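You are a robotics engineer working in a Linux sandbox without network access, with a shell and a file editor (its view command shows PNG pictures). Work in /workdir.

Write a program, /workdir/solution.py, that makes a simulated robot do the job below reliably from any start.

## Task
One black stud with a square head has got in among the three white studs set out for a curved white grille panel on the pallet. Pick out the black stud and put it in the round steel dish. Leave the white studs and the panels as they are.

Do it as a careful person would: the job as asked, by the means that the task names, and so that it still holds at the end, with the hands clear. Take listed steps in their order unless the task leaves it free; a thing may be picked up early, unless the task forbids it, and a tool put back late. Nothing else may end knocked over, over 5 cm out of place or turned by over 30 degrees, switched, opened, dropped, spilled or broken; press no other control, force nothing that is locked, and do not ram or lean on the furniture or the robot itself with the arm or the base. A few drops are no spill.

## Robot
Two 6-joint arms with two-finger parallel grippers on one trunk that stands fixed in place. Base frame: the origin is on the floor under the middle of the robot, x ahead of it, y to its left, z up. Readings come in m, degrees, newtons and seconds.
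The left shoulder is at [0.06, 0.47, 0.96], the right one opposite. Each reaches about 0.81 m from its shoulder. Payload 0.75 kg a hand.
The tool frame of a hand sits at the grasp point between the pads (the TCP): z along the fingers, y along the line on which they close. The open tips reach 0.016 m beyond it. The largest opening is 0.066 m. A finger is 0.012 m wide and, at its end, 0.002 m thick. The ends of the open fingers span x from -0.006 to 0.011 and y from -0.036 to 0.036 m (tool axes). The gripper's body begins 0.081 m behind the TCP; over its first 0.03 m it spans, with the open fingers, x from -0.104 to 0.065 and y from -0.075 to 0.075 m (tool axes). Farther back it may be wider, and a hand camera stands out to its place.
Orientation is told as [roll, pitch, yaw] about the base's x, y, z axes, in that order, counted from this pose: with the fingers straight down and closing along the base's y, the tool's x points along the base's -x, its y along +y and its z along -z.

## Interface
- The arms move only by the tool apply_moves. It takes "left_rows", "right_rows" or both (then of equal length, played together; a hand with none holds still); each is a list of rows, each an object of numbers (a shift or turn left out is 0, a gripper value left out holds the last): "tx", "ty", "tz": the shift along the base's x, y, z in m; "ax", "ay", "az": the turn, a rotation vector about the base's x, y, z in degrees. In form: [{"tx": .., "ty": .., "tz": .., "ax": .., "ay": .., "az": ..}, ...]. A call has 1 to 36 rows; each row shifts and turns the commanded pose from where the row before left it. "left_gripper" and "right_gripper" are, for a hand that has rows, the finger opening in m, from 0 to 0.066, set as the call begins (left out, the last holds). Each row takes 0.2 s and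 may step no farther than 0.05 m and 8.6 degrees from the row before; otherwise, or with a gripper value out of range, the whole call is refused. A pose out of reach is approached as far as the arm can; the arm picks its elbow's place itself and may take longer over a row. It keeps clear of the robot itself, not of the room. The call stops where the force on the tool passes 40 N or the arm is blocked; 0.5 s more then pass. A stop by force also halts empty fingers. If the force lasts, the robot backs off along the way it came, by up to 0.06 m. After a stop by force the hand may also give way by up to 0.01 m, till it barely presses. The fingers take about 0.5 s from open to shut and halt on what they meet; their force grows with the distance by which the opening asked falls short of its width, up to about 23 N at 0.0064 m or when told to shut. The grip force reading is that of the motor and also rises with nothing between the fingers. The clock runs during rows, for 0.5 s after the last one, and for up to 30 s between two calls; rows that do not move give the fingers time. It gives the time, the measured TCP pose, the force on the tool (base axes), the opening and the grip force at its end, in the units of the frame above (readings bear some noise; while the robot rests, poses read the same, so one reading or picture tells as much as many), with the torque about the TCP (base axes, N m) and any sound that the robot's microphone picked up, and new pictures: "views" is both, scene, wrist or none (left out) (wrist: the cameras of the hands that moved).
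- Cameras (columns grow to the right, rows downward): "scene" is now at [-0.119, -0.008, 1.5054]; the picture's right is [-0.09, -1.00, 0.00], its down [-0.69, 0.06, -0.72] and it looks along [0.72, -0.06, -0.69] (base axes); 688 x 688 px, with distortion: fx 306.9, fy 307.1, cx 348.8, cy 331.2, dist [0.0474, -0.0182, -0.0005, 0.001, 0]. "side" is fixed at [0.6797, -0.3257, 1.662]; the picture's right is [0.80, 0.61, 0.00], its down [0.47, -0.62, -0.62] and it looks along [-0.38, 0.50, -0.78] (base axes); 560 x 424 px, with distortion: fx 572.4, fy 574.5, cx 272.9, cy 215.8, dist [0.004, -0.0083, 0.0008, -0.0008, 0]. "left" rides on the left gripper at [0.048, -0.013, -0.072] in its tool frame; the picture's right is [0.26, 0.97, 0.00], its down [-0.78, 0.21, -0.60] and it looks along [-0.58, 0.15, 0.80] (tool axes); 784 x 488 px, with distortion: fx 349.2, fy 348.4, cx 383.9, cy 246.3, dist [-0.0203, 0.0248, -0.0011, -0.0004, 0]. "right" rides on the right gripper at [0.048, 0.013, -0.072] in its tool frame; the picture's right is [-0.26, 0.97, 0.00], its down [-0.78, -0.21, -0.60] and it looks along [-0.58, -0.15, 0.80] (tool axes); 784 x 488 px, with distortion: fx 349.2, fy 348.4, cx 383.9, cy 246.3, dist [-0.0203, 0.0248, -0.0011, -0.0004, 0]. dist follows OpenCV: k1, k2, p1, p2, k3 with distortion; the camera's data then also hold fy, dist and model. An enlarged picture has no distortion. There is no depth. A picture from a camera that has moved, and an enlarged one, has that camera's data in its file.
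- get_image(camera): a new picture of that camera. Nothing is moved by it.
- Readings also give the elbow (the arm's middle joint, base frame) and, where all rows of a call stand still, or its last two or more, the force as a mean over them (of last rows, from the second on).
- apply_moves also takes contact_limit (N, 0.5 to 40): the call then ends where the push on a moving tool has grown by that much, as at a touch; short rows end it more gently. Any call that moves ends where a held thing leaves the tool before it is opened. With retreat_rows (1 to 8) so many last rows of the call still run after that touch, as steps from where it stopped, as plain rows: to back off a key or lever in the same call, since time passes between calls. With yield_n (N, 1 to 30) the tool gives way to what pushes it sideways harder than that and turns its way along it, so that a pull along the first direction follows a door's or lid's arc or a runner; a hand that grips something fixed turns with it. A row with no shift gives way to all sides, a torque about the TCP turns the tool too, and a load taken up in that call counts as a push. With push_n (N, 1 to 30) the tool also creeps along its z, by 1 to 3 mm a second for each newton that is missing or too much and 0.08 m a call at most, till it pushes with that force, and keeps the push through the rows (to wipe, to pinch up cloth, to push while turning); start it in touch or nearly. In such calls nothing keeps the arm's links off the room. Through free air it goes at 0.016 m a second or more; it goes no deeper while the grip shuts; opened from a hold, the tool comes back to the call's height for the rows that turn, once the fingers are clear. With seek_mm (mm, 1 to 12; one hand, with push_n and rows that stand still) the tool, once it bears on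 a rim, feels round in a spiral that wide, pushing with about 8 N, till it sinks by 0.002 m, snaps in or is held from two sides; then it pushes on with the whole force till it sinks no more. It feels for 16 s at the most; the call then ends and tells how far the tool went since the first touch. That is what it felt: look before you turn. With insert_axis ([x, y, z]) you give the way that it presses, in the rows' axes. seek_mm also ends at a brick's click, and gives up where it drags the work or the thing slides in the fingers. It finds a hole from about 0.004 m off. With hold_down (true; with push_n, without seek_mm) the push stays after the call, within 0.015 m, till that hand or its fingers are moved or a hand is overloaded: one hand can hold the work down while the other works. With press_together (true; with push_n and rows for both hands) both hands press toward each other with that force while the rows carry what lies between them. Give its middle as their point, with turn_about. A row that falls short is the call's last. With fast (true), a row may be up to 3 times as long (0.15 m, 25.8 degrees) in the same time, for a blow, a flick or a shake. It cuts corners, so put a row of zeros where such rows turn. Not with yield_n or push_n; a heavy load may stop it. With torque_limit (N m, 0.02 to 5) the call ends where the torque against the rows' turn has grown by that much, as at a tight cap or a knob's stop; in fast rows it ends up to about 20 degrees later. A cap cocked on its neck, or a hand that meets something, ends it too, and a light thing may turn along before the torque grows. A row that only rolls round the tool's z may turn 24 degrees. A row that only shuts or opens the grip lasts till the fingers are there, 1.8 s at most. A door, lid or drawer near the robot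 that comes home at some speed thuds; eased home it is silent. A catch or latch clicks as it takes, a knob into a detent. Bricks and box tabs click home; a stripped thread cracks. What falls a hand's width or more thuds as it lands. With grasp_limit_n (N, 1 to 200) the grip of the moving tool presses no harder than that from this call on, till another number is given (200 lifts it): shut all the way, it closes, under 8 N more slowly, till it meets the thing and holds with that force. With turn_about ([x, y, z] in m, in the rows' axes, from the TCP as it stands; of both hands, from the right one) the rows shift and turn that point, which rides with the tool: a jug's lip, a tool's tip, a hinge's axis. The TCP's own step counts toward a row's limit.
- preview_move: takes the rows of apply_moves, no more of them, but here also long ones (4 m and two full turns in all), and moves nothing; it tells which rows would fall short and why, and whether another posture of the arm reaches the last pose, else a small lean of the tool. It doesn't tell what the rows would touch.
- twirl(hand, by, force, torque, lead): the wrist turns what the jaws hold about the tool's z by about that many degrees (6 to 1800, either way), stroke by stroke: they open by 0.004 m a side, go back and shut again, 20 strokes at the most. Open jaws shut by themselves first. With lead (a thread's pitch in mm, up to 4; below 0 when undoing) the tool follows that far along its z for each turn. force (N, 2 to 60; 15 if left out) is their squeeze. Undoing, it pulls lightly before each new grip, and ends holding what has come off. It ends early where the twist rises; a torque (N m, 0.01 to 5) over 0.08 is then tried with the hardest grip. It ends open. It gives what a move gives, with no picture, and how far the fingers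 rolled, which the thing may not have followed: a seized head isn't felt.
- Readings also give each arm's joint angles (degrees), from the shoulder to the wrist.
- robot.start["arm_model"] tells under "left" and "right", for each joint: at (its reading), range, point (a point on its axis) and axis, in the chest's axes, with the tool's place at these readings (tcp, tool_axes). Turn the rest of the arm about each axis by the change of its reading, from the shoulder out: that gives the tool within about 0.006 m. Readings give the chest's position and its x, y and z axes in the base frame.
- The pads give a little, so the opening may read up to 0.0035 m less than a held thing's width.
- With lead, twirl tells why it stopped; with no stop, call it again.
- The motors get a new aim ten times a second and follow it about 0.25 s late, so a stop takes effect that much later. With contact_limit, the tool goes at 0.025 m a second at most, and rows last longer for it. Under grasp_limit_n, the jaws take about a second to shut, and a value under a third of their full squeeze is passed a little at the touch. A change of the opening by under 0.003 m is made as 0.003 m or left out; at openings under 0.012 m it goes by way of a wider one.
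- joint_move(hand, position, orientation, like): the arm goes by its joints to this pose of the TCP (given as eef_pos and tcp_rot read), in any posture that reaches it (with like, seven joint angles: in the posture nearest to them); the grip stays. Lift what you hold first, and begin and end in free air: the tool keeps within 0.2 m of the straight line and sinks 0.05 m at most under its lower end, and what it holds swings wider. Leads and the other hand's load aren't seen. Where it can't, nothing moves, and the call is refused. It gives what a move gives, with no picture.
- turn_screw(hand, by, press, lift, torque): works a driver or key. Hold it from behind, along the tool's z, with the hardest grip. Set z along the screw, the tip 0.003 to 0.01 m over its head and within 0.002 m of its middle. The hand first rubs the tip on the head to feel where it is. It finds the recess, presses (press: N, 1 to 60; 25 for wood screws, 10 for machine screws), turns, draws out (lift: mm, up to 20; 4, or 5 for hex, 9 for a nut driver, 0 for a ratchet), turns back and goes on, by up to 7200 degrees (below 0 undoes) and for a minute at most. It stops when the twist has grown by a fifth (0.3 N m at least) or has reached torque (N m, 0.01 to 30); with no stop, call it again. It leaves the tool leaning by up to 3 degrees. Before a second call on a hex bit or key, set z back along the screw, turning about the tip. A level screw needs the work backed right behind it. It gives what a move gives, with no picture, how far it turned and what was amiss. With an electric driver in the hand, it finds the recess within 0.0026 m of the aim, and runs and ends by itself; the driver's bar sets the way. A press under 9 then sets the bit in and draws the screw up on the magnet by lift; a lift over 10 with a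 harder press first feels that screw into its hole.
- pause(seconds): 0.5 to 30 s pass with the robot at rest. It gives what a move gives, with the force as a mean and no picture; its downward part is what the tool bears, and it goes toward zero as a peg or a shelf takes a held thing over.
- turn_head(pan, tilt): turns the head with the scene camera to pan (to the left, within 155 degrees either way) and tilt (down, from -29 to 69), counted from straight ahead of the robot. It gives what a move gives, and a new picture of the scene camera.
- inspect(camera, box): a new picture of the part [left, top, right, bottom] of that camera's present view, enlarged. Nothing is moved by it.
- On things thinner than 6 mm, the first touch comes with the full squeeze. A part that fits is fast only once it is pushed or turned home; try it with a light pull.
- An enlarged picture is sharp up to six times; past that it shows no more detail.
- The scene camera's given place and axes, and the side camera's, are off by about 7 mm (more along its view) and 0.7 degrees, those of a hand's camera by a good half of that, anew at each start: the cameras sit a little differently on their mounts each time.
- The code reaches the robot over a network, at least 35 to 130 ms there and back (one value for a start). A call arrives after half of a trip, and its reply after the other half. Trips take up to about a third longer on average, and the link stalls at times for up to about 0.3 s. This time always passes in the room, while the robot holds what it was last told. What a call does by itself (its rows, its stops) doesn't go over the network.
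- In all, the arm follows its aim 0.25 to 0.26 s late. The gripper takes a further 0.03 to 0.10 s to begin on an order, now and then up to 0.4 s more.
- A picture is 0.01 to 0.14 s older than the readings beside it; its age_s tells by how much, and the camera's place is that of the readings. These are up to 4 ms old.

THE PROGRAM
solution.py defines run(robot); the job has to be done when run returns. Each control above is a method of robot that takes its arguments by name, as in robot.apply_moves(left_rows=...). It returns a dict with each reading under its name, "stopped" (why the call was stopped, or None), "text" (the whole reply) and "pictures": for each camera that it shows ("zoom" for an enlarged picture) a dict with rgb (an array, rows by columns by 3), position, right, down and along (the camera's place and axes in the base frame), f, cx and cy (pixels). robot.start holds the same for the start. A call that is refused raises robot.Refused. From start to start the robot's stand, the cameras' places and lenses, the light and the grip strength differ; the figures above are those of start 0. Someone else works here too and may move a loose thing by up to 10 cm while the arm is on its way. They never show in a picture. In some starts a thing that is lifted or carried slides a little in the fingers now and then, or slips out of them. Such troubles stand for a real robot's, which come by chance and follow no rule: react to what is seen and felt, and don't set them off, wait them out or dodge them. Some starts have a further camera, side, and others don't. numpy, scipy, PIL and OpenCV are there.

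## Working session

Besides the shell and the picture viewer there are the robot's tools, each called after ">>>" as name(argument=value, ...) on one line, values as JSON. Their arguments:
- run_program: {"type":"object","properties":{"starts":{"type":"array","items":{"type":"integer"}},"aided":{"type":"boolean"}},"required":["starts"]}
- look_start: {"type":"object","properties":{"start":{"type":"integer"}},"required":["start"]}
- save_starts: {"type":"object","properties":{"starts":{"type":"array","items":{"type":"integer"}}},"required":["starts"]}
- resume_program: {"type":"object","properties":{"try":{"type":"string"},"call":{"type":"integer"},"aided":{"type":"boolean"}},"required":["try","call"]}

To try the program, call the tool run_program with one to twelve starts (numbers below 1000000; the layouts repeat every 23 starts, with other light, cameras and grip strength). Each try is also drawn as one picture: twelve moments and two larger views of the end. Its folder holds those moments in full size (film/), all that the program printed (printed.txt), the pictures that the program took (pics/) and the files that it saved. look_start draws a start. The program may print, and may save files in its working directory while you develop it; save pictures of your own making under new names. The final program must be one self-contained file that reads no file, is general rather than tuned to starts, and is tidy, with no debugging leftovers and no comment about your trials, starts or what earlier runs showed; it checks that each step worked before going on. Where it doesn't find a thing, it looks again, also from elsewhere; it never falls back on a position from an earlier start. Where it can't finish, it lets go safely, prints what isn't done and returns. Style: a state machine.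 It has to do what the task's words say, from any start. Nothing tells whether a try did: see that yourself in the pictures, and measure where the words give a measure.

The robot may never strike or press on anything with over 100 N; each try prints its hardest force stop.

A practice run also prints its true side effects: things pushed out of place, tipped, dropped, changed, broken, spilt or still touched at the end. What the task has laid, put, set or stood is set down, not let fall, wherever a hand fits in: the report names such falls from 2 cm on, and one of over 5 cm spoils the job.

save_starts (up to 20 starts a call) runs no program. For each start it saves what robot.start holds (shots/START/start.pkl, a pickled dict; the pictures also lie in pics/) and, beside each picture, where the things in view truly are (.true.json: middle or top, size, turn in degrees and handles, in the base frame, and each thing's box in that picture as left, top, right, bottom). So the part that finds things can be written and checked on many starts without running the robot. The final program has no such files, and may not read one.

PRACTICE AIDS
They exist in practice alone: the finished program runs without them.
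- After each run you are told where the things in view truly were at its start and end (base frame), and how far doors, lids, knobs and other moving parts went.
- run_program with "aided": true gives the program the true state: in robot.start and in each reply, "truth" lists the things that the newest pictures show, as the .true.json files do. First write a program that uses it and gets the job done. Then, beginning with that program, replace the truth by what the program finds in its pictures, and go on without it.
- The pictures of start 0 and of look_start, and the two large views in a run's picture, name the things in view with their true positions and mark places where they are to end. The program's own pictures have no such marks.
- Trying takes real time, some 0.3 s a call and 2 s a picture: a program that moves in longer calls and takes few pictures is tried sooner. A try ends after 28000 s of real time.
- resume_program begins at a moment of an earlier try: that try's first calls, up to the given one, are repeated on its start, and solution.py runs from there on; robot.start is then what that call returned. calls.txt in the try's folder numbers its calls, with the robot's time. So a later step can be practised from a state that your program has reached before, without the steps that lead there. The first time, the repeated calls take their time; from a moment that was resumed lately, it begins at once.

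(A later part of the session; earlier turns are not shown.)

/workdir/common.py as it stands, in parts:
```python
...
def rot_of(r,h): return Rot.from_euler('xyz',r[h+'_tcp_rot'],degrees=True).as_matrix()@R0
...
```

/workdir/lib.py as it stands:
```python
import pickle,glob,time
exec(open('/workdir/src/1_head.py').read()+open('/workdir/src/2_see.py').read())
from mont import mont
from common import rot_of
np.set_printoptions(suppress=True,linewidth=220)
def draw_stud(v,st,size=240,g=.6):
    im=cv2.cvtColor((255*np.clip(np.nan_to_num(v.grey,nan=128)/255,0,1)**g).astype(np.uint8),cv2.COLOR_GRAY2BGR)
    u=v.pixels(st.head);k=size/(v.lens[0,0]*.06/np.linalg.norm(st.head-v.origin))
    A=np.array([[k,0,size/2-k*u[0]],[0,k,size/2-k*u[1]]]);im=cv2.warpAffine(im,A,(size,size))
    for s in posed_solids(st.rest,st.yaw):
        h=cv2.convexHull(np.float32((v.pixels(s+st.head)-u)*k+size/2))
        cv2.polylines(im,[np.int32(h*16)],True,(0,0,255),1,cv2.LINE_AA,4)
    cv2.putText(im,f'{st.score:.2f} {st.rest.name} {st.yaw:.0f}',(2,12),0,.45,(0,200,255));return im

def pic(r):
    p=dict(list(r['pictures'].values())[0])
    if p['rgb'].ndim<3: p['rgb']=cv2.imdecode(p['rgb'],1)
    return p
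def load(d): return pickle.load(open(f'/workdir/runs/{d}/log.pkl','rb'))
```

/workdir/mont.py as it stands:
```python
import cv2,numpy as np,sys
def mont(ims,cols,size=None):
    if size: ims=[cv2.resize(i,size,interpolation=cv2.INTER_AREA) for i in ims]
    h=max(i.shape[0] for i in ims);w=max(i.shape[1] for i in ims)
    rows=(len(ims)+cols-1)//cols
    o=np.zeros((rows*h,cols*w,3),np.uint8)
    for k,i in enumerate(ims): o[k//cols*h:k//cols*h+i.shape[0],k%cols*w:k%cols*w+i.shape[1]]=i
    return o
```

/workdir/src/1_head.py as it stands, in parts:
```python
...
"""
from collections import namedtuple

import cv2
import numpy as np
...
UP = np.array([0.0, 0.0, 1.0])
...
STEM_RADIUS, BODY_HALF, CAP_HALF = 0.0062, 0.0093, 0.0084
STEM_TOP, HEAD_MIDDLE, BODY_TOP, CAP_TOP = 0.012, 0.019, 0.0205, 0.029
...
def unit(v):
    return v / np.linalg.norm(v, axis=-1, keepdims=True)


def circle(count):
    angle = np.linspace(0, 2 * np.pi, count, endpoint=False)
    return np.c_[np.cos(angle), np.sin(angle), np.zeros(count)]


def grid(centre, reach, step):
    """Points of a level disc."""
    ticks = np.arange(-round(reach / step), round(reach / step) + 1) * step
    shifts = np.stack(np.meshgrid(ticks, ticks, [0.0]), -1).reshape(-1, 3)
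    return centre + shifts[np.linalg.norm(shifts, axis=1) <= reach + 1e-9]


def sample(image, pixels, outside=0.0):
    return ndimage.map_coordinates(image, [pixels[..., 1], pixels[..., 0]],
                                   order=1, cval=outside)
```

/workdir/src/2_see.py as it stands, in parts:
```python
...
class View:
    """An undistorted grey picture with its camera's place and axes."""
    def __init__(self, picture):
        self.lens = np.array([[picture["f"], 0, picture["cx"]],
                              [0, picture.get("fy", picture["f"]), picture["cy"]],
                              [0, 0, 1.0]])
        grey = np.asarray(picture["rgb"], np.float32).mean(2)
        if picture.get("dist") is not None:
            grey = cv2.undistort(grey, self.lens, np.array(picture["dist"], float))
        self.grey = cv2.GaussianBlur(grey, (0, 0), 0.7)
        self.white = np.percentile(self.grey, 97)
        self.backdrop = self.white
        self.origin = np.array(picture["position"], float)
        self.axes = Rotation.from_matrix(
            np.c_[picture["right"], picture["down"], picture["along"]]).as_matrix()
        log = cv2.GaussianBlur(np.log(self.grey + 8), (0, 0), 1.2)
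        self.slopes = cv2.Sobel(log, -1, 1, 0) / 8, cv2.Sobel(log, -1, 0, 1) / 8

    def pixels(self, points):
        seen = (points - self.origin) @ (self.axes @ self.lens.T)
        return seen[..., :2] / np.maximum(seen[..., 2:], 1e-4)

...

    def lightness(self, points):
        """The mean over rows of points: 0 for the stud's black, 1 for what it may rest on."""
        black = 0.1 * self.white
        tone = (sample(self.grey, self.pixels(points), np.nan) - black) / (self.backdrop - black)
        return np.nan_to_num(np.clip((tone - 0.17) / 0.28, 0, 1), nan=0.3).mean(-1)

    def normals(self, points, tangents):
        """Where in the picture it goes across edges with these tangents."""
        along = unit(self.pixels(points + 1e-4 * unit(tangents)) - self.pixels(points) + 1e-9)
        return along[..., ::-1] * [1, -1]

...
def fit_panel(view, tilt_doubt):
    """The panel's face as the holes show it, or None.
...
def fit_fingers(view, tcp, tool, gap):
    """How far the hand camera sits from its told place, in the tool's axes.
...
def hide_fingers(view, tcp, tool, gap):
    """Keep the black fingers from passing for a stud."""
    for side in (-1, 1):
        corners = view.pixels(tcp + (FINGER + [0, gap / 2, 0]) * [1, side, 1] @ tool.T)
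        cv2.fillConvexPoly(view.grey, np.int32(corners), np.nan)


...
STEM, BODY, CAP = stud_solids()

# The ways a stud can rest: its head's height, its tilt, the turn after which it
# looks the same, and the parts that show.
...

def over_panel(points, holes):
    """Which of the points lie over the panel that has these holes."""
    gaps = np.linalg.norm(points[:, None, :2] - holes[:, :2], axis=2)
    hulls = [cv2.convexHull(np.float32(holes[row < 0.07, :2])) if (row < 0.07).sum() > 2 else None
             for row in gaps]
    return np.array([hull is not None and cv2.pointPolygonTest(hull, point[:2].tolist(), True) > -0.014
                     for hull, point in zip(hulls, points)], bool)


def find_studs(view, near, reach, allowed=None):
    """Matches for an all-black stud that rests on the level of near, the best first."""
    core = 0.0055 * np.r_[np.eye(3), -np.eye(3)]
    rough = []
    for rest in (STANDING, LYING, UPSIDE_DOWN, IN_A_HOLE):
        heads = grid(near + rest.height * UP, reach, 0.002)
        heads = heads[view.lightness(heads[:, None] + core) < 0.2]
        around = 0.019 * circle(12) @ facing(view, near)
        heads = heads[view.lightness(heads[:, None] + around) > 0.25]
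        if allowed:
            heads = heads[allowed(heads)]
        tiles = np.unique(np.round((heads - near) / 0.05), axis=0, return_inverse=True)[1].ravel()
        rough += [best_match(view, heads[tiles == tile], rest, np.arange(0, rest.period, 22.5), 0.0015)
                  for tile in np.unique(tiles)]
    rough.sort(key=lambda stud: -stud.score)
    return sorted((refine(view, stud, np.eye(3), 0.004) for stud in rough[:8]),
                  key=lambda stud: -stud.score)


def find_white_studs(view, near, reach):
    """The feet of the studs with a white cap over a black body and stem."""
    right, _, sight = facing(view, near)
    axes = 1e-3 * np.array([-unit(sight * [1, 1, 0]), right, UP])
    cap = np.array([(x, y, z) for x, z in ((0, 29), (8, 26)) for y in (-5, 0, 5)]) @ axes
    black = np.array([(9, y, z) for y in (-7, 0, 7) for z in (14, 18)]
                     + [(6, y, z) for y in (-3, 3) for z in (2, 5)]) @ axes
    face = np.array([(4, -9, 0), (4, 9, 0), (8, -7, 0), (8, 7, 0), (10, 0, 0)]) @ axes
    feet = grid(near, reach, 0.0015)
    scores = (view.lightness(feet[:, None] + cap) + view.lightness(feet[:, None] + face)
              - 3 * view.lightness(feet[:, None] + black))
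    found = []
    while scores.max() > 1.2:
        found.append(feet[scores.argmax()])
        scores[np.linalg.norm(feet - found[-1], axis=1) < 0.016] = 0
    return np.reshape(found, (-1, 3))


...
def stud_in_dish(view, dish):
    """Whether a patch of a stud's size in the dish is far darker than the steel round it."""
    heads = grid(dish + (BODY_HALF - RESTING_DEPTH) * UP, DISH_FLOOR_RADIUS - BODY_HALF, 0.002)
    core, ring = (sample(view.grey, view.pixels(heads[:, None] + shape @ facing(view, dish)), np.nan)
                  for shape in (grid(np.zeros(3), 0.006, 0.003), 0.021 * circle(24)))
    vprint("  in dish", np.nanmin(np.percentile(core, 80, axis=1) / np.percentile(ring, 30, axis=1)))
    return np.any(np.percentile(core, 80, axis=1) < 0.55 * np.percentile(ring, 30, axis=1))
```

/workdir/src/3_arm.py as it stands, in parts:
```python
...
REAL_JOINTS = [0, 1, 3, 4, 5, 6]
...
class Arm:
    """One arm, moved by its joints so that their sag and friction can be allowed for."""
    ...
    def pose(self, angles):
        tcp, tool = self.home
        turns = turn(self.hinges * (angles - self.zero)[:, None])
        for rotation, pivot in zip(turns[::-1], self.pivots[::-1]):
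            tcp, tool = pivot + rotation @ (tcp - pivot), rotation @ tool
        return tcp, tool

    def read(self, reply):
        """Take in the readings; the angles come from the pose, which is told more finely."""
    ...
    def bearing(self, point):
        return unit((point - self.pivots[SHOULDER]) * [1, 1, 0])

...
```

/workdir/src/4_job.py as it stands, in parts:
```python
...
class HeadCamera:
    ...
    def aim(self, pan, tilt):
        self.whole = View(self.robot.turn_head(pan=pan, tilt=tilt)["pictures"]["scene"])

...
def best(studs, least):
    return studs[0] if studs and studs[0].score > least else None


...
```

```bash
cd /workdir && cut -c1-135 runs/015_start16/verbose.txt | sed -e "s/, ('steel.*//" | sed -n '12,135p' | grep -v -E "look|STATE (clear|survey|reach|sight|appr)"
```

```text
    8 joint l t 14.8 [0.2901, 0.4298, 1.4792] [9.6, -14.9, 0.0, 28.2, 0.3, 99.7, 0.4] F 7 gap 0.0381 
    9 joint l t 16.8 [0.603, 0.0835, 1.0533] [37.9, 45.9, 0.0, 27.9, -8.7, 68.8, 13.7] F 20 gap 0.0381 
  sight [<0.49 [0.6567 0.0405 0.9865] standing -8>]
  plan left 0.5937 -25.7599 0.037
    12 joint l t 19.9 [0.6222, 0.0569, 1.0331] [39.0, 49.9, 0.0, 27.1, -10.9, 59.5, 14.9] F 28 gap 0.0381 
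  follow <0.40 [0.6547 0.0418 0.9864] standing -8> [ 2.5801  1.662  52.5422]
    15 joint l t 21.7 [0.6351, 0.0483, 1.018] [39.0, 52.0, 0.0, 27.6, -12.1, 53.9, 15.9] F 10 gap 0.0381 
  follow <0.30 [0.6578 0.0414 0.9862] standing -2> [ 3.6269  4.4471 32.8448]
STATE align
    18 joint l t 23.5 [0.6562, 0.0425, 0.9944] [38.2, 55.4, 0.0, 27.9, -13.1, 45.9, 16.8] F 7 gap 0.0381 
  follow <0.48 [0.658  0.0424 0.9852] standing 0> [3.0297 0.9822 1.0945]
STATE take
    21 apply l t 25.8 [0.6575, 0.0438, 0.9914] [38.1, 55.5, 0.0, 28.2, -13.8, 45.6, 17.5] F 7 gap 0.0177 
      truth [('grille', [0.657, 0.05, 0.975], 1, -114.0)
STATE lift
    22 joint l t 27.0 [0.6562, 0.0455, 1.0246] [38.2, 52.8, 0.0, 28.4, -14.0, 45.5, 17.6] F 7 gap 0.0189 stopped (left hand): the force
      truth [('grille', [0.657, 0.051, 1.006], 5, -114.0)
SETBACK lift: stopped (left hand): the force on the tool passed its limit at 40 N (the readings are from after the stop); the commanded
STATE lift
    23 joint l t 27.9 [0.6555, 0.0455, 1.0264] [38.2, 52.4, 0.0, 28.9, -14.2, 45.1, 17.8] F 38 gap 0.0 
      truth [('grille', [0.626, 0.063, 0.973], 122, -155.0)
SETBACK lift: the stud slipped out
    24 apply l t 29.4 [0.6556, 0.0455, 1.0277] [38.2, 52.1, 0.0, 29.4, -14.2, 44.7, 18.0] F 39 gap 0.0369 
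    25 joint l t 30.4 [0.6412, 0.0558, 1.1395] [38.3, 43.9, 0.0, 28.3, -14.2, 45.0, 18.0] F 8 gap 0.0369 
    26 joint l t 32.2 [0.2735, 0.3439, 1.6546] [38.4, -12.0, 0.0, 27.5, -13.8, 45.1, 17.4] F 19 gap 0.0369 
    27 joint l t 34.1 [0.3734, 0.4162, 1.3758] [10.1, -10.4, 0.0, 44.6, -0.6, 99.5, 0.4] F 3 gap 0.0369 
    28 joint r t 35.0 [0.3702, -0.4153, 1.3748] [10.2, -10.7, 0.0, 44.9, -0.4, 100.0, 0.3] F 5 gap 0.066 
  dish 0.5573 [0.4807 0.09   0.9544]
  in dish 0.86857116
  studs [<0.50 [0.6219 0.0743 0.9614] in a hole 72>]
  plan left 0.4542 -5.1685 0.0358
    33 apply l t 45.5 [0.3749, 0.4167, 1.3725] [9.7, -10.1, 0.0, 44.8, -0.2, 99.8, 0.4] F 2 gap 0.0369 
    34 joint l t 46.7 [0.3105, 0.4272, 1.47] [9.8, -12.8, 0.0, 28.5, -0.1, 99.4, 0.0] F 8 gap 0.0369 
    35 joint l t 48.6 [0.5609, 0.0818, 1.0452] [44.2, 46.1, 0.0, 27.1, -21.0, 80.4, 37.9] F 10 gap 0.0369 
  sight [<0.52 [0.614  0.0573 0.9738] lying 164>]
  plan left 0.9286 -6.6985 0.034
    38 joint l t 51.4 [0.577, 0.0625, 1.0234] [44.9, 49.4, 0.0, 26.9, -23.6, 73.8, 38.9] F 28 gap 0.0369 
  follow <0.26 [0.625  0.0553 0.9733] lying 170> [-15.3113  -2.1122  59.6183]
    41 joint l t 53.4 [0.6039, 0.0533, 1.0095] [44.5, 51.9, 0.0, 27.9, -27.6, 64.9, 41.1] F 8 gap 0.0369 
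  follow <0.28 [0.6131 0.0576 0.9741] lying 160> [11.8078  5.549  22.7254]
STATE align
    44 joint l t 55.0 [0.6122, 0.0589, 0.9827] [43.6, 54.3, 0.0, 27.6, -27.5, 64.4, 41.5] F 12 gap 0.0369 
  follow <0.26 [0.6159 0.0563 0.9826] lying 170> [-8.7054 -2.5557 -6.4141]
    47 joint l t 56.7 [0.614, 0.0565, 0.9879] [43.6, 53.9, 0.0, 27.9, -27.8, 63.1, 41.7] F 7 gap 0.0369 
  follow <0.27 [0.6171 0.0565 0.9864] lying 176> [-7.0965 -0.0609 -5.9206]
    50 joint l t 58.5 [0.6158, 0.0573, 1.0004] [43.7, 53.0, 0.0, 28.2, -29.0, 62.5, 42.1] F 21 gap 0.0369 
  follow <0.12 [0.6135 0.0581 0.9764] lying 180> [12.4463  0.4046  6.5491]
SETBACK align: the stud is no longer where it was
    53 joint l t 60.3 [0.6063, 0.0655, 1.1069] [43.9, 45.0, 0.0, 26.7, -29.5, 62.8, 42.3] F 7 gap 0.0369 
    54 joint l t 62.2 [0.2949, 0.3645, 1.6071] [44.1, -11.4, 0.0, 25.1, -29.4, 63.5, 41.8] F 12 gap 0.0369 
    55 joint l t 63.8 [0.372, 0.4168, 1.3776] [9.5, -10.4, 0.0, 44.3, 0.4, 99.6, 0.4] F 4 gap 0.0369 
    56 joint r t 64.6 [0.3719, -0.4149, 1.3737] [10.3, -10.5, 0.0, 44.9, -0.4, 99.9, 0.2] F 2 gap 0.066 
  dish 0.5555 [0.4813 0.0905 0.9536]
  in dish 0.86561406
  studs [<0.50 [0.6197 0.0747 0.9629] lying 172>]
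  plan left 1.2628 -5.244 0.033
    61 apply l t 74.2 [0.3737, 0.4158, 1.3726] [9.8, -10.4, 0.0, 45.1, 0.1, 99.7, 0.1] F 12 gap 0.0329 
    62 joint l t 75.4 [0.3063, 0.4278, 1.4747] [9.9, -12.6, 0.0, 27.0, -0.2, 99.7, 0.0] F 13 gap 0.0329 
    63 joint l t 77.3 [0.5582, 0.0811, 1.0486] [44.2, 45.6, 0.0, 27.3, -20.4, 80.6, 37.7] F 6 gap 0.0329 
  sight [<0.60 [0.6151 0.0574 0.9719] lying 164>]
  plan left 1.4287 -6.6342 0.034
    66 joint l t 79.9 [0.5781, 0.0621, 1.0227] [44.9, 49.2, 0.0, 27.5, -23.7, 73.1, 39.0] F 14 gap 0.0329 
  follow <0.29 [0.6255 0.055  0.9727] lying 170> [-14.6653  -1.9668  59.2843]
    69 joint l t 81.8 [0.6044, 0.0542, 1.007] [44.4, 52.1, 0.0, 27.8, -27.5, 65.1, 41.1] F 8 gap 0.0329 
  follow <0.31 [0.6142 0.0573 0.9733] lying 156> [ 9.8293  4.2921 22.0702]
STATE align
    72 joint l t 83.6 [0.6129, 0.0569, 0.9845] [43.7, 53.9, 0.0, 28.5, -28.0, 63.1, 41.9] F 8 gap 0.0329 
      truth [('grille', [0.626, 0.063, 0.973], 123, -155.0)
  follow <0.27 [0.6177 0.0546 0.9835] lying 170> [-8.8699 -2.0829 -4.9605]
    75 joint l t 85.3 [0.6152, 0.0559, 0.9916] [44.0, 53.7, 0.0, 28.3, -29.6, 62.4, 42.7] F 7 gap 0.0329 
  follow <0.19 [0.6187 0.0549 0.9863] lying 192> [-4.8113 -0.951  -2.7597]
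SETBACK align: the stud is no longer where it was
    78 joint l t 87.0 [0.6078, 0.0612, 1.0956] [44.1, 45.9, 0.0, 27.0, -29.8, 62.2, 42.6] F 15 gap 0.0329 
    79 joint l t 89.0 [0.2935, 0.3662, 1.6087] [43.8, -12.7, 0.0, 27.4, -29.5, 61.6, 42.7] F 5 gap 0.0329 
    80 joint l t 90.5 [0.3735, 0.4174, 1.3758] [9.3, -10.2, 0.0, 44.3, 0.3, 99.7, 0.1] F 5 gap 0.0329 
    81 joint r t 91.4 [0.3725, -0.4146, 1.3738] [10.3, -10.3, 0.0, 44.7, -0.5, 99.9, 0.2] F 3 gap 0.066 
  dish 0.5579 [0.4814 0.0908 0.9532]
  in dish 0.86858565
  studs [<0.42 [0.6239 0.0752 0.9602] in a hole -6>]
  plan left 0.4348 4.9926 0.0355
    86 apply l t 101.2 [0.3739, 0.4163, 1.3729] [9.7, -10.0, 0.0, 44.4, 0.0, 100.2, 0.1] F 14 gap 0.036 
    87 joint l t 102.4 [0.3094, 0.4285, 1.4694] [9.7, -12.7, 0.0, 28.1, -0.3, 99.9, 0.3] F 10 gap 0.036 
    88 joint l t 104.5 [0.5623, 0.0704, 1.0405] [48.0, 48.6, 0.0, 26.6, -32.7, 79.2, 51.8] F 29 gap 0.036 
  sight [<0.37 [0.6189 0.0549 0.9701] in a hole 74>]
  plan left 0.3134 -6.6118 0.0353
    91 joint l t 107.3 [0.581, 0.0595, 1.0239] [45.2, 49.8, 0.0, 26.9, -25.2, 72.2, 39.8] F 19 gap 0.036 
  follow <0.49 [0.6208 0.0563 0.9708] in a hole 70> [-5.8886  1.1707 55.2869]
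    94 joint l t 109.1 [0.5998, 0.0581, 1.0049] [44.3, 52.5, 0.0, 26.3, -26.2, 68.1, 40.0] F 28 gap 0.036 
  follow <0.39 [0.6199 0.0567 0.9703] in a hole 76> [-0.4373  1.0476 28.4454]
```

```bash
cd /workdir && cut -c1-135 runs/015_start15/verbose.txt | sed -e "s/, ('steel.*//" | grep -v -E "look|STATE" | sed -n '8,22p;38,66p'; python - <<'E'
from lib import *
ims=[]
for d,sel in (('015_start15',None),('015_start16',None)):
    log=load(d)
    idx=[i for i,(n,k,r) in enumerate(log) if n=='inspect' and (k['camera']!='scene' or log[i-1][0]=='turn_head')]
    idx=idx[:4] if d.endswith('15') else idx[3:11]
    for i in idx:
        im=pic(log[i][2])['rgb'][...,::-1]
        if im.shape[0]==im.shape[1]: im=im[100:400,200:500]
        h,w=im.shape[:2];im=im[:,(w-h)//2:(w+h)//2]
        im=cv2.resize(im,(400,400),interpolation=cv2.INTER_AREA);im=(255*(im/255)**.7).astype(np.uint8);cv2.putText(im,f'{d} {i+1}',(3,14),0,.5,(0,255,255));ims.append(im)
cv2.imwrite('m1.png',mont(ims,4))
E
```

```text
    7 apply r t 13.2 [0.3612, -0.4169, 1.3815] [10.0, -12.1, 0.0, 45.2, 0.0, 99.7, 0.2] F 28 gap 0.038 
    8 joint r t 14.5 [0.2904, -0.4284, 1.4813] [10.8, -14.5, 0.0, 27.3, -0.6, 99.6, 0.3] F 17 gap 0.038 
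    9 joint r t 16.4 [0.5358, -0.0258, 1.0705] [47.9, 44.8, 0.0, 26.5, -16.7, 74.1, 26.1] F 30 gap 0.038 
  sight [<0.31 [ 0.6128 -0.0054  0.9811] standing 0>]
SETBACK sight: the hand camera does not see the stud
    12 joint r t 18.7 [0.52, -0.043, 1.17] [47.9, 36.4, 0.0, 25.5, -16.8, 74.3, 26.2] F 9 gap 0.038 
    13 joint l t 19.6 [0.3713, 0.4153, 1.3736] [9.9, -10.7, 0.0, 45.2, 0.1, 99.7, -0.1] F 25 gap 0.066 
    14 joint r t 21.4 [0.2743, -0.3145, 1.5667] [48.0, -11.9, 0.0, 25.5, -16.7, 74.3, 25.9] F 12 gap 0.038 
    15 joint r t 22.9 [0.3715, -0.4141, 1.3773] [10.5, -10.9, 0.0, 45.2, -0.6, 98.8, 0.7] F 11 gap 0.038 
  dish 0.5671 [0.4154 0.032  0.9702]
  in dish 0.8159616
  studs [<0.41 [ 0.5959 -0.0024  0.9892] standing -3>]
  plan left 0.3042 -21.4051 0.0371
    20 apply l t 32.7 [0.3717, 0.4152, 1.3745] [10.0, -10.5, 0.0, 44.7, 0.0, 99.9, -0.1] F 3 gap 0.037 
    21 joint l t 33.9 [0.3048, 0.4272, 1.4739] [9.7, -13.2, 0.0, 28.0, 0.3, 99.4, -0.1] F 16 gap 0.037 
    37 joint l t 47.6 [0.5502, 0.0037, 1.029] [46.3, 48.8, 0.0, 27.3, -10.3, 66.8, 16.7] F 34 gap 0.0178 
      truth [('grille', [0.548, 0.01, 1.016], 14, -119.0)
    38 joint l t 48.8 [0.4923, 0.019, 1.0208] [47.0, 46.7, 0.0, 27.3, -2.3, 83.3, 6.4] F 10 gap 0.0178 
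      truth [('grille', [0.487, 0.028, 1.011], 30, -129.0)
    39 joint l t 50.0 [0.4319, 0.0276, 1.0208] [50.0, 45.5, 0.0, 27.2, -0.2, 96.9, 0.0] F 33 gap 0.0178 
      truth [('grille', [0.427, 0.039, 1.014], 42, -138.0)
      truth [('grille', [0.426, 0.04, 1.014], 42, -139.0)
  head dish 0.6023 [0.4154 0.033  0.9702]
      truth [('grille', [0.426, 0.04, 1.013], 42, -139.0)
  hand dish 0.3262 [0.4373 0.0184 0.9628] [0.4303 0.0294 0.9628]
    42 joint l t 51.8 [0.4348, 0.0246, 0.9798] [50.0, 49.3, 0.0, 27.7, -0.2, 96.3, -0.1] F 8 gap 0.0178 
      truth [('grille', [0.429, 0.037, 0.974], 46, -138.0)
    43 joint l t 52.6 [0.434, 0.0255, 0.9712] [50.0, 49.6, 0.0, 28.7, -0.2, 96.0, 0.0] F 32 gap 0.0178 
      truth [('grille', [0.429, 0.038, 0.965], 47, -138.0)
    44 joint l t 53.5 [0.4347, 0.0253, 0.9688] [50.0, 49.8, 0.0, 28.8, -0.2, 95.7, 0.0] F 7 gap 0.0178 
      truth [('grille', [0.429, 0.037, 0.963], 47, -138.0)
    45 joint l t 54.3 [0.4347, 0.0253, 0.9613] [50.0, 51.1, 0.0, 27.8, -0.2, 96.5, 0.0] F 31 gap 0.0178 
      truth [('grille', [0.429, 0.038, 0.956], 48, -138.0)
    46 joint l t 55.2 [0.4347, 0.0253, 0.9578] [49.9, 51.3, 0.0, 28.1, -0.2, 96.2, 0.0] F 11 gap 0.0178 
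      truth [('grille', [0.429, 0.038, 0.952], 48, -138.0)
    47 joint l t 56.2 [0.4351, 0.0256, 0.9534] [49.9, 51.3, 0.0, 28.8, -0.3, 95.7, 0.0] F 20 gap 0.0178 
      truth [('grille', [0.429, 0.038, 0.948], 48, -138.0)
    48 joint l t 57.0 [0.4354, 0.0249, 0.9524] [49.9, 51.1, 0.0, 29.3, -0.3, 95.1, 0.0] F 30 gap 0.0178 
      truth [('grille', [0.43, 0.037, 0.948], 51, -139.0)
    49 joint l t 57.9 [0.4354, 0.0251, 0.9502] [49.9, 51.7, 0.0, 28.5, -0.2, 95.7, 0.0] F 22 gap 0.0178 
      truth [('grille', [0.43, 0.037, 0.947], 59, -139.0)
    50 joint l t 58.7 [0.4353, 0.0254, 0.95] [49.9, 51.9, 0.0, 28.3, -0.3, 96.0, 0.0] F 24 gap 0.0178 
SETBACK lower: no floor felt
    51 joint l t 59.8 [0.4326, 0.0264, 1.0114] [50.0, 46.3, 0.0, 27.5, -0.1, 96.6, -0.3] F 8 gap 0.0178 
```

View /workdir/m1.png

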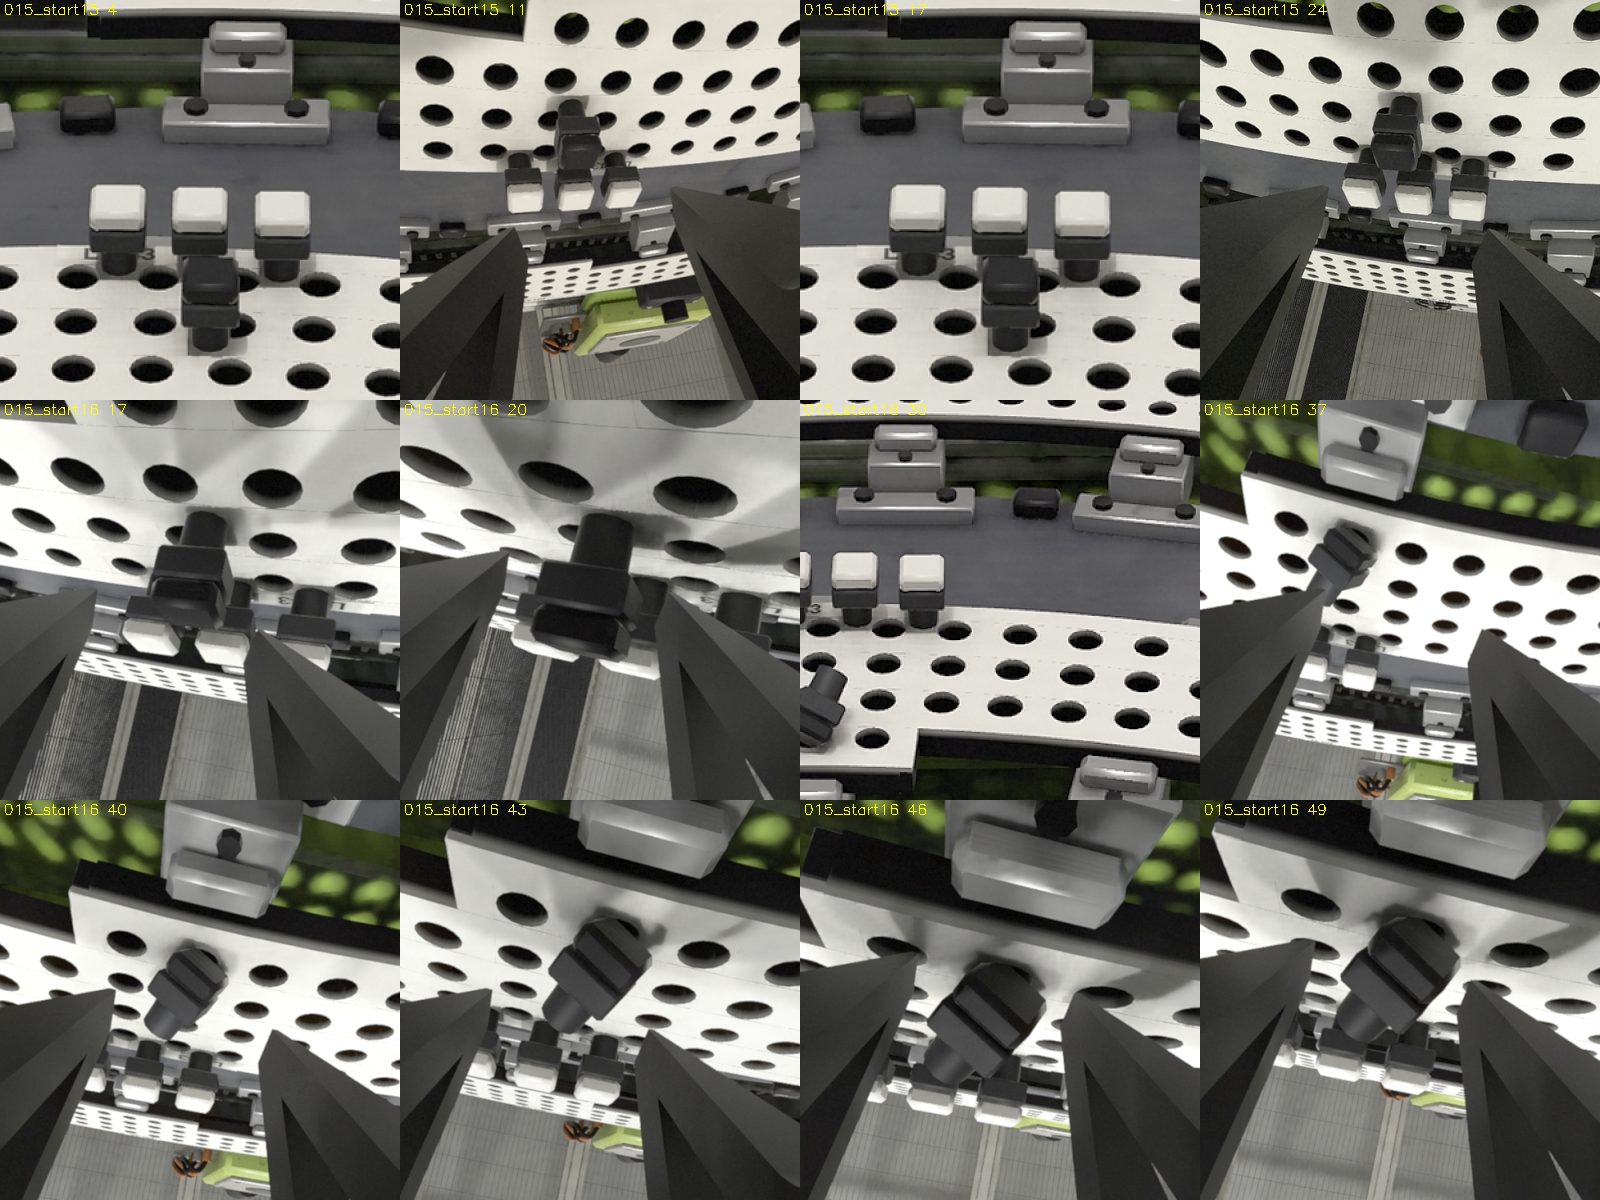

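```bash
cd /workdir && cat > c3.py <<'E'
from lib import *
exec(open('src/3_arm.py').read())
class R: start=pickle.load(open('shots/2/start.pkl','rb'))
A={h:Arm(R,h) for h in('left','right')}
rows=[]
for d in sorted(glob.glob('runs/01[45]*')):
    log=load(d[5:]);prev={}
    for i,(n,k,r) in enumerate(log):
        if n=='apply_moves':
            h='left' if 'left_rows' in k else 'right';A[h].read(r);prev[h]=A[h].angles.copy()
        if n!='joint_move':continue
        h=k['hand'];a=A[h];a.read(r);q=a.angles.copy();c=np.radians(k['like'])[REAL_JOINTS]
        p,T=a.pose(q);J=np.zeros((6,6))
        for j in range(6):
            e=np.zeros(6);e[j]=1e-5;p2,T2=a.pose(q+e);J[:3,j]=(p2-p)/1e-5;J[3:,j]=Rotation.from_matrix(T2@T.T).as_rotvec()/1e-5
        tau=J.T@np.r_[r[h+'_contact_force'],r[h+'_wrist_torque']]
        if h in prev and not r['stopped'] and p[2]<1.2 and p[2]>.975: rows.append(np.r_[np.degrees(c-q),np.degrees(q-prev[h]),tau,np.linalg.norm(r[h+'_contact_force'])])
        prev[h]=q
R_=np.array(rows);print(len(R_))
for j,nm in ((1,'sh'),(2,'el'),(4,'pi')):
    lag,mv,tau=R_[:,j],R_[:,6+j],R_[:,12+j]
    print(nm,'corr',np.corrcoef(lag,tau)[0,1].round(2),np.polyfit(lag,tau,1).round(2))
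    for lab,m in (('up>.5',mv<-.5),('still',abs(mv)<=.5),('down>.5',mv>.5)):
        print('  ',lab,m.sum(),'lag',np.percentile(lag[m],[10,50,90]).round(1),'tau',np.percentile(tau[m],[10,50,90]).round(2))
a=A['left']
for el in (24,27,30,35,45):
    q=np.radians([38,56,el,0,40,0]);p,T=a.pose(q);J=np.zeros((6,6))
    for j in range(6):
        e=np.zeros(6);e[j]=1e-5;p2,T2=a.pose(q+e);J[:3,j]=(p2-p)/1e-5;J[3:,j]=Rotation.from_matrix(T2@T.T).as_rotvec()/1e-5
    G=np.linalg.inv(J.T)[:3];b=a.bearing(p);print(el,'radial per Nm',(b@G).round(1),'vertical',G[2].round(1))
E
python c3.py
```

```text
187
sh corr -0.6 [-1.39 -1.95]
   up>.5 95 lag [-3.4 -2.9 -2.5] tau [-2.24  2.97  4.87]
   still 10 lag [-3.3 -3.  -0.4] tau [-1.81  1.67  4.1 ]
   down>.5 82 lag [-0.8 -0.4 -0. ] tau [-3.75 -1.74  2.57]
el corr 0.23 [1.58 0.51]
   up>.5 52 lag [-0.6 -0.2  0.3] tau [-5.21  1.95  3.69]
   still 103 lag [-1.  -0.5  0.1] tau [-4.96 -0.33  3.65]
   down>.5 32 lag [-1.5 -0.8 -0.1] tau [-4.87 -1.77  3.07]
pi corr -0.67 [-3.9  -1.21]
   up>.5 81 lag [-1.  -0.5  0.1] tau [-1.44  0.99  5.43]
   still 44 lag [-0.5 -0.2  0.2] tau [-4.46 -0.35  0.99]
   down>.5 62 lag [-0.5  0.3  0.9] tau [-6.79 -1.49  0.86]
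24 radial per Nm [ -0.   14.6 -28.5  -0.   13.9   0. ] vertical [ 0.   2.6 -8.4 -0.   5.8  0. ]
27 radial per Nm [ -0.   11.9 -23.2  -0.   11.3   0. ] vertical [ 0.   1.5 -6.2 -0.   4.7  0. ]
30 radial per Nm [ -0.   10.1 -19.7  -0.    9.6   0. ] vertical [ 0.   0.7 -4.7 -0.   4.   0. ]
35 radial per Nm [ -0.    8.1 -15.7  -0.    7.6   0. ] vertical [ 0.  -0.1 -3.1 -0.   3.2  0. ]
45 radial per Nm [ -0.    5.8 -11.3  -0.    5.5   0. ] vertical [ 0.  -1.1 -1.2 -0.   2.3  0. ]
```

```bash
cd /workdir && python - <<'E'
p='src/2_see.py';s=open(p).read()
a=s.index("# The ways a stud can rest");b=s.index("def over_panel")
s=s[:a]+'''# The ways a stud can rest: its head's height, the parts that show, its poses
# (roll, tilt and yaw in degrees) and what a match loses for being a rare one.
Rest = namedtuple("Rest", "name height solids poses handicap")
WHOLE, YAWS = (STEM, BODY, CAP), np.arange(0, 360, 22.5)
STANDING = Rest("standing", HEAD_MIDDLE, WHOLE, list(product([0], [0], YAWS[:4])), 0)
LYING = Rest("lying", BODY_HALF, WHOLE, list(product([0], [90], YAWS)), 0)
UPSIDE_DOWN = Rest("upside down", CAP_TOP - HEAD_MIDDLE, WHOLE, list(product([0], [180], YAWS[:4])), 0)
IN_A_HOLE = Rest("in a hole", HEAD_MIDDLE - STEM_TOP, (BODY, CAP), STANDING.poses, 0)
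TILTED = Rest("tilted", 0.0105, WHOLE, list(product([0, 45], [65, 120], YAWS)), 0.0)
RESTS = (STANDING, LYING, UPSIDE_DOWN, IN_A_HOLE, TILTED)

Stud = namedtuple("Stud", "score head rest pose")


def posed_solids(rest, pose):
    axes = Rotation.from_euler("zyz", pose, degrees=True).as_matrix()
    return [solid @ axes.T for solid in rest.solids]


def facing(view, point):
    """Two directions across the line of sight to a point, and that line."""
    sight = unit(point - view.origin)
    across = unit(np.cross(sight, UP + 1e-6))
    return np.array([across, np.cross(sight, across), sight])


def silhouette(view, head, solids, margin):
    """Offsets from a stud's head to points just inside the outline of these solids,
    just outside it, and all over it, on a plane that faces the camera."""
    scale, half = 4000, 110
    frame = facing(view, head)
    mask = np.zeros((2 * half, 2 * half), np.uint8)
    for solid in solids:
        seen = solid @ frame.T
        flat = seen[:, :2] / (1 + seen[:, 2:] / np.linalg.norm(head - view.origin))
        cv2.fillConvexPoly(mask, cv2.convexHull(np.int32(np.round(flat * scale) + half)), 1)
    line = max(cv2.findContours(mask, cv2.RETR_EXTERNAL, cv2.CHAIN_APPROX_NONE)[0], key=len)[:, 0]
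    picks = np.linspace(0, len(line), 48, endpoint=False).astype(int)
    outward = unit((line[(picks + 5) % len(line)] - line[picks - 5])[:, ::-1] * [-1, 1])
    depth = cv2.distanceTransform(mask, cv2.DIST_L2, 5) / scale
    filling = np.argwhere(depth[::14, ::14] > margin)[:, ::-1] * 14
    parts = line[picks] - margin * scale * outward, line[picks] + margin * scale * outward, filling
    return [(cells - half) / scale @ frame[:2] for cells in parts]


def best_match(view, heads, rest, poses, margin):
    """The place and pose among these at which a black stud fits the picture best."""
    studs = []
    for pose in poses:
        offsets = silhouette(view, heads.mean(0), posed_solids(rest, pose), margin)
        inner, outer, filling = (view.tones(heads[:, None] + part) for part in offsets)
        contrast = np.log((outer + K[0]) / (inner + K[0]))
        outline = ramp(contrast, K[1], K[2]) + K[3] * ramp(-contrast, K[1], K[2])
        girth = np.linalg.norm(np.diff(offsets[1], axis=0), axis=1).sum()
        scores = (mean(outline) - 1.5 * mean(ramp(inner, K[4], K[5])) - 3 * mean(ramp(filling, K[4], K[5]))
                  ) * (girth / 0.1) ** K[6] - rest.handicap
        studs.append(Stud(scores.max(), heads[scores.argmax()], rest, np.array(pose)))
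    return max(studs, key=lambda stud: stud.score)


K = [0.03, 0.15, 0.8, 0.4, 0.3, 0.55, 1]


def refine(view, stud, plane, reach):
    """Shift a match within a plane, and turn it, till it fits best."""
    for span, step, twist, margin in ((reach, 0.001, 8, 0.001), (0.0012, 0.0003, 3, 0.0005)):
        for axis in np.eye(3)[::-1][:3 if stud.rest is TILTED else 1]:
            heads = stud.head + grid(np.zeros(3), span, step) @ plane
            poses = stud.pose + twist * np.arange(-2, 3)[:, None] * axis
            stud, span = best_match(view, heads, stud.rest, poses, margin), min(span, 0.003)
    return best_match(view, stud.head[None], stud.rest, [stud.pose], 0.001)


'''+s[b:]
a=s.index("def find_studs");b=s.index("def find_white_studs")
s=s[:a]+'''def find_studs(view, near, reach, allowed=None):
    """For each way to rest on the level of near, the best match for an all-black stud."""
    core = 0.0055 * np.r_[np.eye(3), -np.eye(3)]
    around = 0.019 * circle(12) @ facing(view, near)
    studs = []
    for rest in RESTS:
        heads = grid(near + rest.height * UP, reach, 0.002)
        heads = heads[view.lightness(heads[:, None] + core) < 0.3]
        heads = heads[view.lightness(heads[:, None] + around) > 0.25]
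        if allowed:
            heads = heads[allowed(heads)]
        tiles = np.unique(np.round((heads - near) / 0.03), axis=0, return_inverse=True)[1].ravel()
        rough = [best_match(view, heads[tiles == tile], rest, rest.poses, 0.0015)
                 for tile in np.unique(tiles)]
        studs += ranked(refine(view, stud, np.eye(3), 0.004) for stud in ranked(rough)[:3])[:1]
    return ranked(studs)


def ranked(studs):
    return sorted(studs, key=lambda stud: -stud.score)


'''+s[b:]
a=s.index("    def lightness");b=s.index("    def normals")
s=s[:a]+'''    def tones(self, points):
        """The grey at these points as a share of white; NaN where they can't be seen."""
        return sample(self.grey, self.pixels(points), np.nan) / self.white

    def lightness(self, points):
        """The mean over rows of points: 0 for a stud's black, 1 for the panel's white."""
        return mean(ramp(self.tones(points), 0.25, 0.5))

'''+s[b:]
s=s.replace("        self.backdrop = self.white\n","")
s=s.replace('''    core, ring = (sample(view.grey, view.pixels(heads[:, None] + shape @ facing(view, dish)), np.nan)''','''    core, ring = (view.tones(heads[:, None] + shape @ facing(view, dish))''')
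open(p,'w').write(s)
p='src/1_head.py';s=open(p).read()
s=s.replace("from collections import namedtuple\n","from collections import namedtuple\nfrom itertools import product\n")
s=s.replace("def sample(image",'''def ramp(values, low, high):
    return np.clip((values - low) / (high - low), 0, 1)


def mean(shares):
    """The mean over rows; what can't be seen counts a little."""
    return np.nan_to_num(shares, nan=0.3).mean(-1)


def sample(image''')
open(p,'w').write(s)
E
sed -i 's/posed_solids(st.rest,st.yaw)/posed_solids(st.rest,st.pose)/; s/{st.yaw:.0f}/{np.round(st.pose).astype(int)}/' lib.py
cat > ds.py <<'E'
# dataset of corrected views
from lib import *
import os,sys
from multiprocessing import Pool
def do(d):
    f=f'ds/{d}.pkl'
    if os.path.exists(f):return
    log=load(d);out=[];sh={};tilt={};lev={};arm=None;tr=None;shut=False;k_=0
    for i,(n,k,r) in enumerate(log):
        if 'left_eef_pos' in r:arm=r
        for t in r.get('truth',[]):
            if t['name']=='grille stud' and t is r['truth'][0]:tr=t
        for h in('left','right'):
            if k.get(h+'_gripper') is not None: shut=k[h+'_gripper']==0
        if n!='inspect' or shut or tr is None or tr['centre'][2]<.962:continue
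        h=k['camera']
        if h=='scene':
            if log[i-1][0]!='turn_head':continue
            v=View(pic(r));P=fit_panel(v,.003)
            if not P:continue
            v.axes=P.tilt@v.axes;out.append(dict(d=d,i=i,kind='head',v=v,level=v.origin[2]-P.drop,holes=P.holes+v.origin,tr=tr));k_=0;continue
        tcp=np.array(arm[h+'_eef_pos']);T=rot_of(arm,h);g=arm[h+'_finger_gap']
        share,s=fit_fingers(View(pic(log[i-1][2])),tcp,T,g)
        if share>.5:sh.setdefault(h,[]).append(s)
        v=View(pic(r));P=fit_panel(v,.1) if k_<3 else None
        if P:tilt[h]=P.tilt
        if h not in tilt:continue
        v.axes=tilt[h]@v.axes;v.origin=tcp+tilt[h]@(v.origin+T@np.median(sh.get(h,[np.zeros(3)]),axis=0)-tcp)
        if P:lev[h]=v.origin[2]-P.drop
        hide_fingers(v,tcp,tilt[h]@T,g)
        out.append(dict(d=d,i=i,kind=k_,v=v,level=lev[h],holes=P and P.holes+v.origin,tr=tr));k_+=1
    for o in out:
        o['v']={a:b for a,b in o['v'].__dict__.items() if a!='slopes'}
    pickle.dump(out,open(f,'wb'))
def get(pat='*'):
    out=[]
    for f in sorted(glob.glob(f'ds/{pat}.pkl')):
        for o in pickle.load(open(f,'rb')):
            v=View.__new__(View);v.__dict__=o['v'];o['v']=v;out.append(o)
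    return out
if __name__=='__main__':
    os.makedirs('ds',exist_ok=True)
    Pool(os.cpu_count()).map(do,[d[5:] for p in sys.argv[1:] for d in glob.glob('runs/'+p+'_*')])
E
nproc; time OMP_NUM_THREADS=1 python ds.py 009 010 014 015; ls ds | wc -l
cat > c4.py <<'E'
from ds import *
import lib
if len(sys.argv)>1: lib.K[:]=eval(sys.argv[1])
def ev(o):
    v=o['v'];S=np.array(o['tr']['centre']);near=np.r_[S[:2],o['level']];t=time.time()
    ss=find_studs(v,near,.035 if o['kind']=='head' else .02)
    if not ss: return None
    u=facing(v,ss[0].head)
    far=lambda p:np.linalg.norm((p-ss[0].head)@u[:2].T,axis=1)>.028
    if o['kind']=='head': ff=find_studs(v,np.r_[.7,0,o['level']],.3,lambda p:far(p)&over_panel(p,o['holes']))
    else: ff=find_studs(v,near,.06,far)
    sc={s.rest.name:s.score for s in ss}
    return o['d'],o['i'],o['kind'],o['tr']['tilt'],[sc.get(r.name,-1) for r in RESTS],ff[0].score if ff else -1,time.time()-t,ss[0].pose
if __name__=='__main__':
    D=[o for o in get() if o['kind'] in('head',0,1,2)]
    R=[r for r in Pool(os.cpu_count()).map(ev,D) if r]
    for kind in('head',0,1,2):
        X=[r for r in R if r[2]==kind and r[3]<10];S=np.array([r[4] for r in X]);F=np.array([r[5] for r in X])
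        print(kind,len(X),'standing',np.percentile(S[:,0],[0,10,50]).round(2),'margin min/med',[(round(np.min(S[:,0]-S[:,j]),2),round(np.median(S[:,0]-S[:,j]),2)) for j in range(1,5)].__repr__().replace('np.float64',''),'false',np.percentile(F,[50,90,100]).round(2),'t',round(np.mean([r[6] for r in X]),1))
    for r in R:
        if r[3]>=10:print(r[0],r[1],r[2],r[3],np.round(r[4],2),round(r[5],2),np.round(r[7]))
E
time OMP_NUM_THREADS=1 python c4.py
```

```text
2
28
head 29 standing [0.65 0.65 0.67] margin min/med [((0.12), (0.18)), ((0.09), (0.14)), ((0.15), (0.19)), ((-0.03), (-0.01))] false [0.09 0.22 0.33] t 6.2
0 29 standing [0.56 0.59 0.65] margin min/med [((0.16), (0.23)), ((0.15), (0.27)), ((0.15), (0.27)), ((-0.11), (0.01))] false [0.25 0.41 0.62] t 2.5
1 27 standing [0.58 0.59 0.64] margin min/med [((0.15), (0.29)), ((0.1), (0.31)), ((0.19), (0.31)), ((-0.03), (0.07))] false [0.36 0.45 0.52] t 2.4
2 27 standing [0.47 0.56 0.71] margin min/med [((0.09), (0.38)), ((0.13), (0.44)), ((0.09), (0.36)), ((-0.15), (0.15))] false [0.34 0.49 0.54] t 2.5
009_start3 11 1 90 [-0.16  0.46  0.13  0.34  0.34] 0.15 [  0.  90. 265.]
015_start16 29 head 122 [-0.01  0.29  0.09  0.38  0.83] 0.13 [ 53. 125. 150.]
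015_start16 36 0 122 [0.23 0.46 0.31 0.54 0.65] 0.47 [-22. 123. 152.]
015_start16 39 1 122 [-0.06  0.15  0.01  0.39  0.62] 0.38 [-22.  68. 172.]
015_start16 42 2 122 [-0.03  0.15  0.04  0.31  0.49] 0.22 [ 56.  65. 186.]
015_start16 57 head 122 [-0.02  0.26 -0.04  0.38  0.82] 0.18 [ 53. 125. 150.]
015_start16 64 0 122 [0.18 0.55 0.35 0.52 0.61] 0.44 [-11. 128. 152.]
015_start16 67 1 122 [-0.01  0.2   0.15  0.42  0.49] 0.39 [-22.  49. 178.]
015_start16 70 2 122 [0.03 0.19 0.07 0.31 0.54] 0.29 [ 53.  52. 194.]
015_start16 82 head 123 [-0.05  0.27  0.02  0.36  0.83] 0.16 [ 53. 125. 150.]
015_start16 89 0 123 [-0.09  0.12 -0.05  0.31  0.52] 0.43 [-19.  46. 180.]
015_start16 92 1 123 [-0.07  0.2  -0.01  0.42  0.6 ] 0.37 [-22.  63. 172.]
015_start16 95 2 123 [0.09 0.18 0.08 0.31 0.74] 0.39 [ 61. 114. 156.]
real	0m38.159s
user	0m58.441s
sys	0m3.435s

real	3m44.856s
user	7m4.236s
sys	0m6.490s
```

```bash
cd /workdir && sed -i 's/\[65, 120\], YAWS)), 0.0)/[65, 120], YAWS)), 0.15)/' src/2_see.py && cat > c5.py <<'E'
from ds import *
def ev(o):
    v=o['v'];S=np.array(o['tr']['centre']);near=np.r_[S[:2],o['level']]
    ss=find_studs(v,near,.035 if o['kind']=='head' else .02)
    u=facing(v,ss[0].head)
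    far=lambda p:(np.linalg.norm((p-ss[0].head)@u[:2].T,axis=1)>.028)
    ff=find_studs(v,near,.06,far) if o['kind']==0 else []
    return (ff[0].score,draw_stud(v,ff[0],200)) if ff else (-1,None),draw_stud(v,ss[0],200),o['tr']['tilt']
D=[o for o in get() if o['kind']==0 or (o['tr']['tilt']>10 and o['kind'] in('head',1,2))]
R=Pool(2).map(ev,D)
F=sorted([r[0] for r in R],key=lambda x:-x[0])[:7]
cv2.imwrite('m1.png',mont([f[1] for f in F]+[r[1] for r in R if r[2]>10],7))
E
OMP_NUM_THREADS=1 python c5.py
```

```text
(no output)
```

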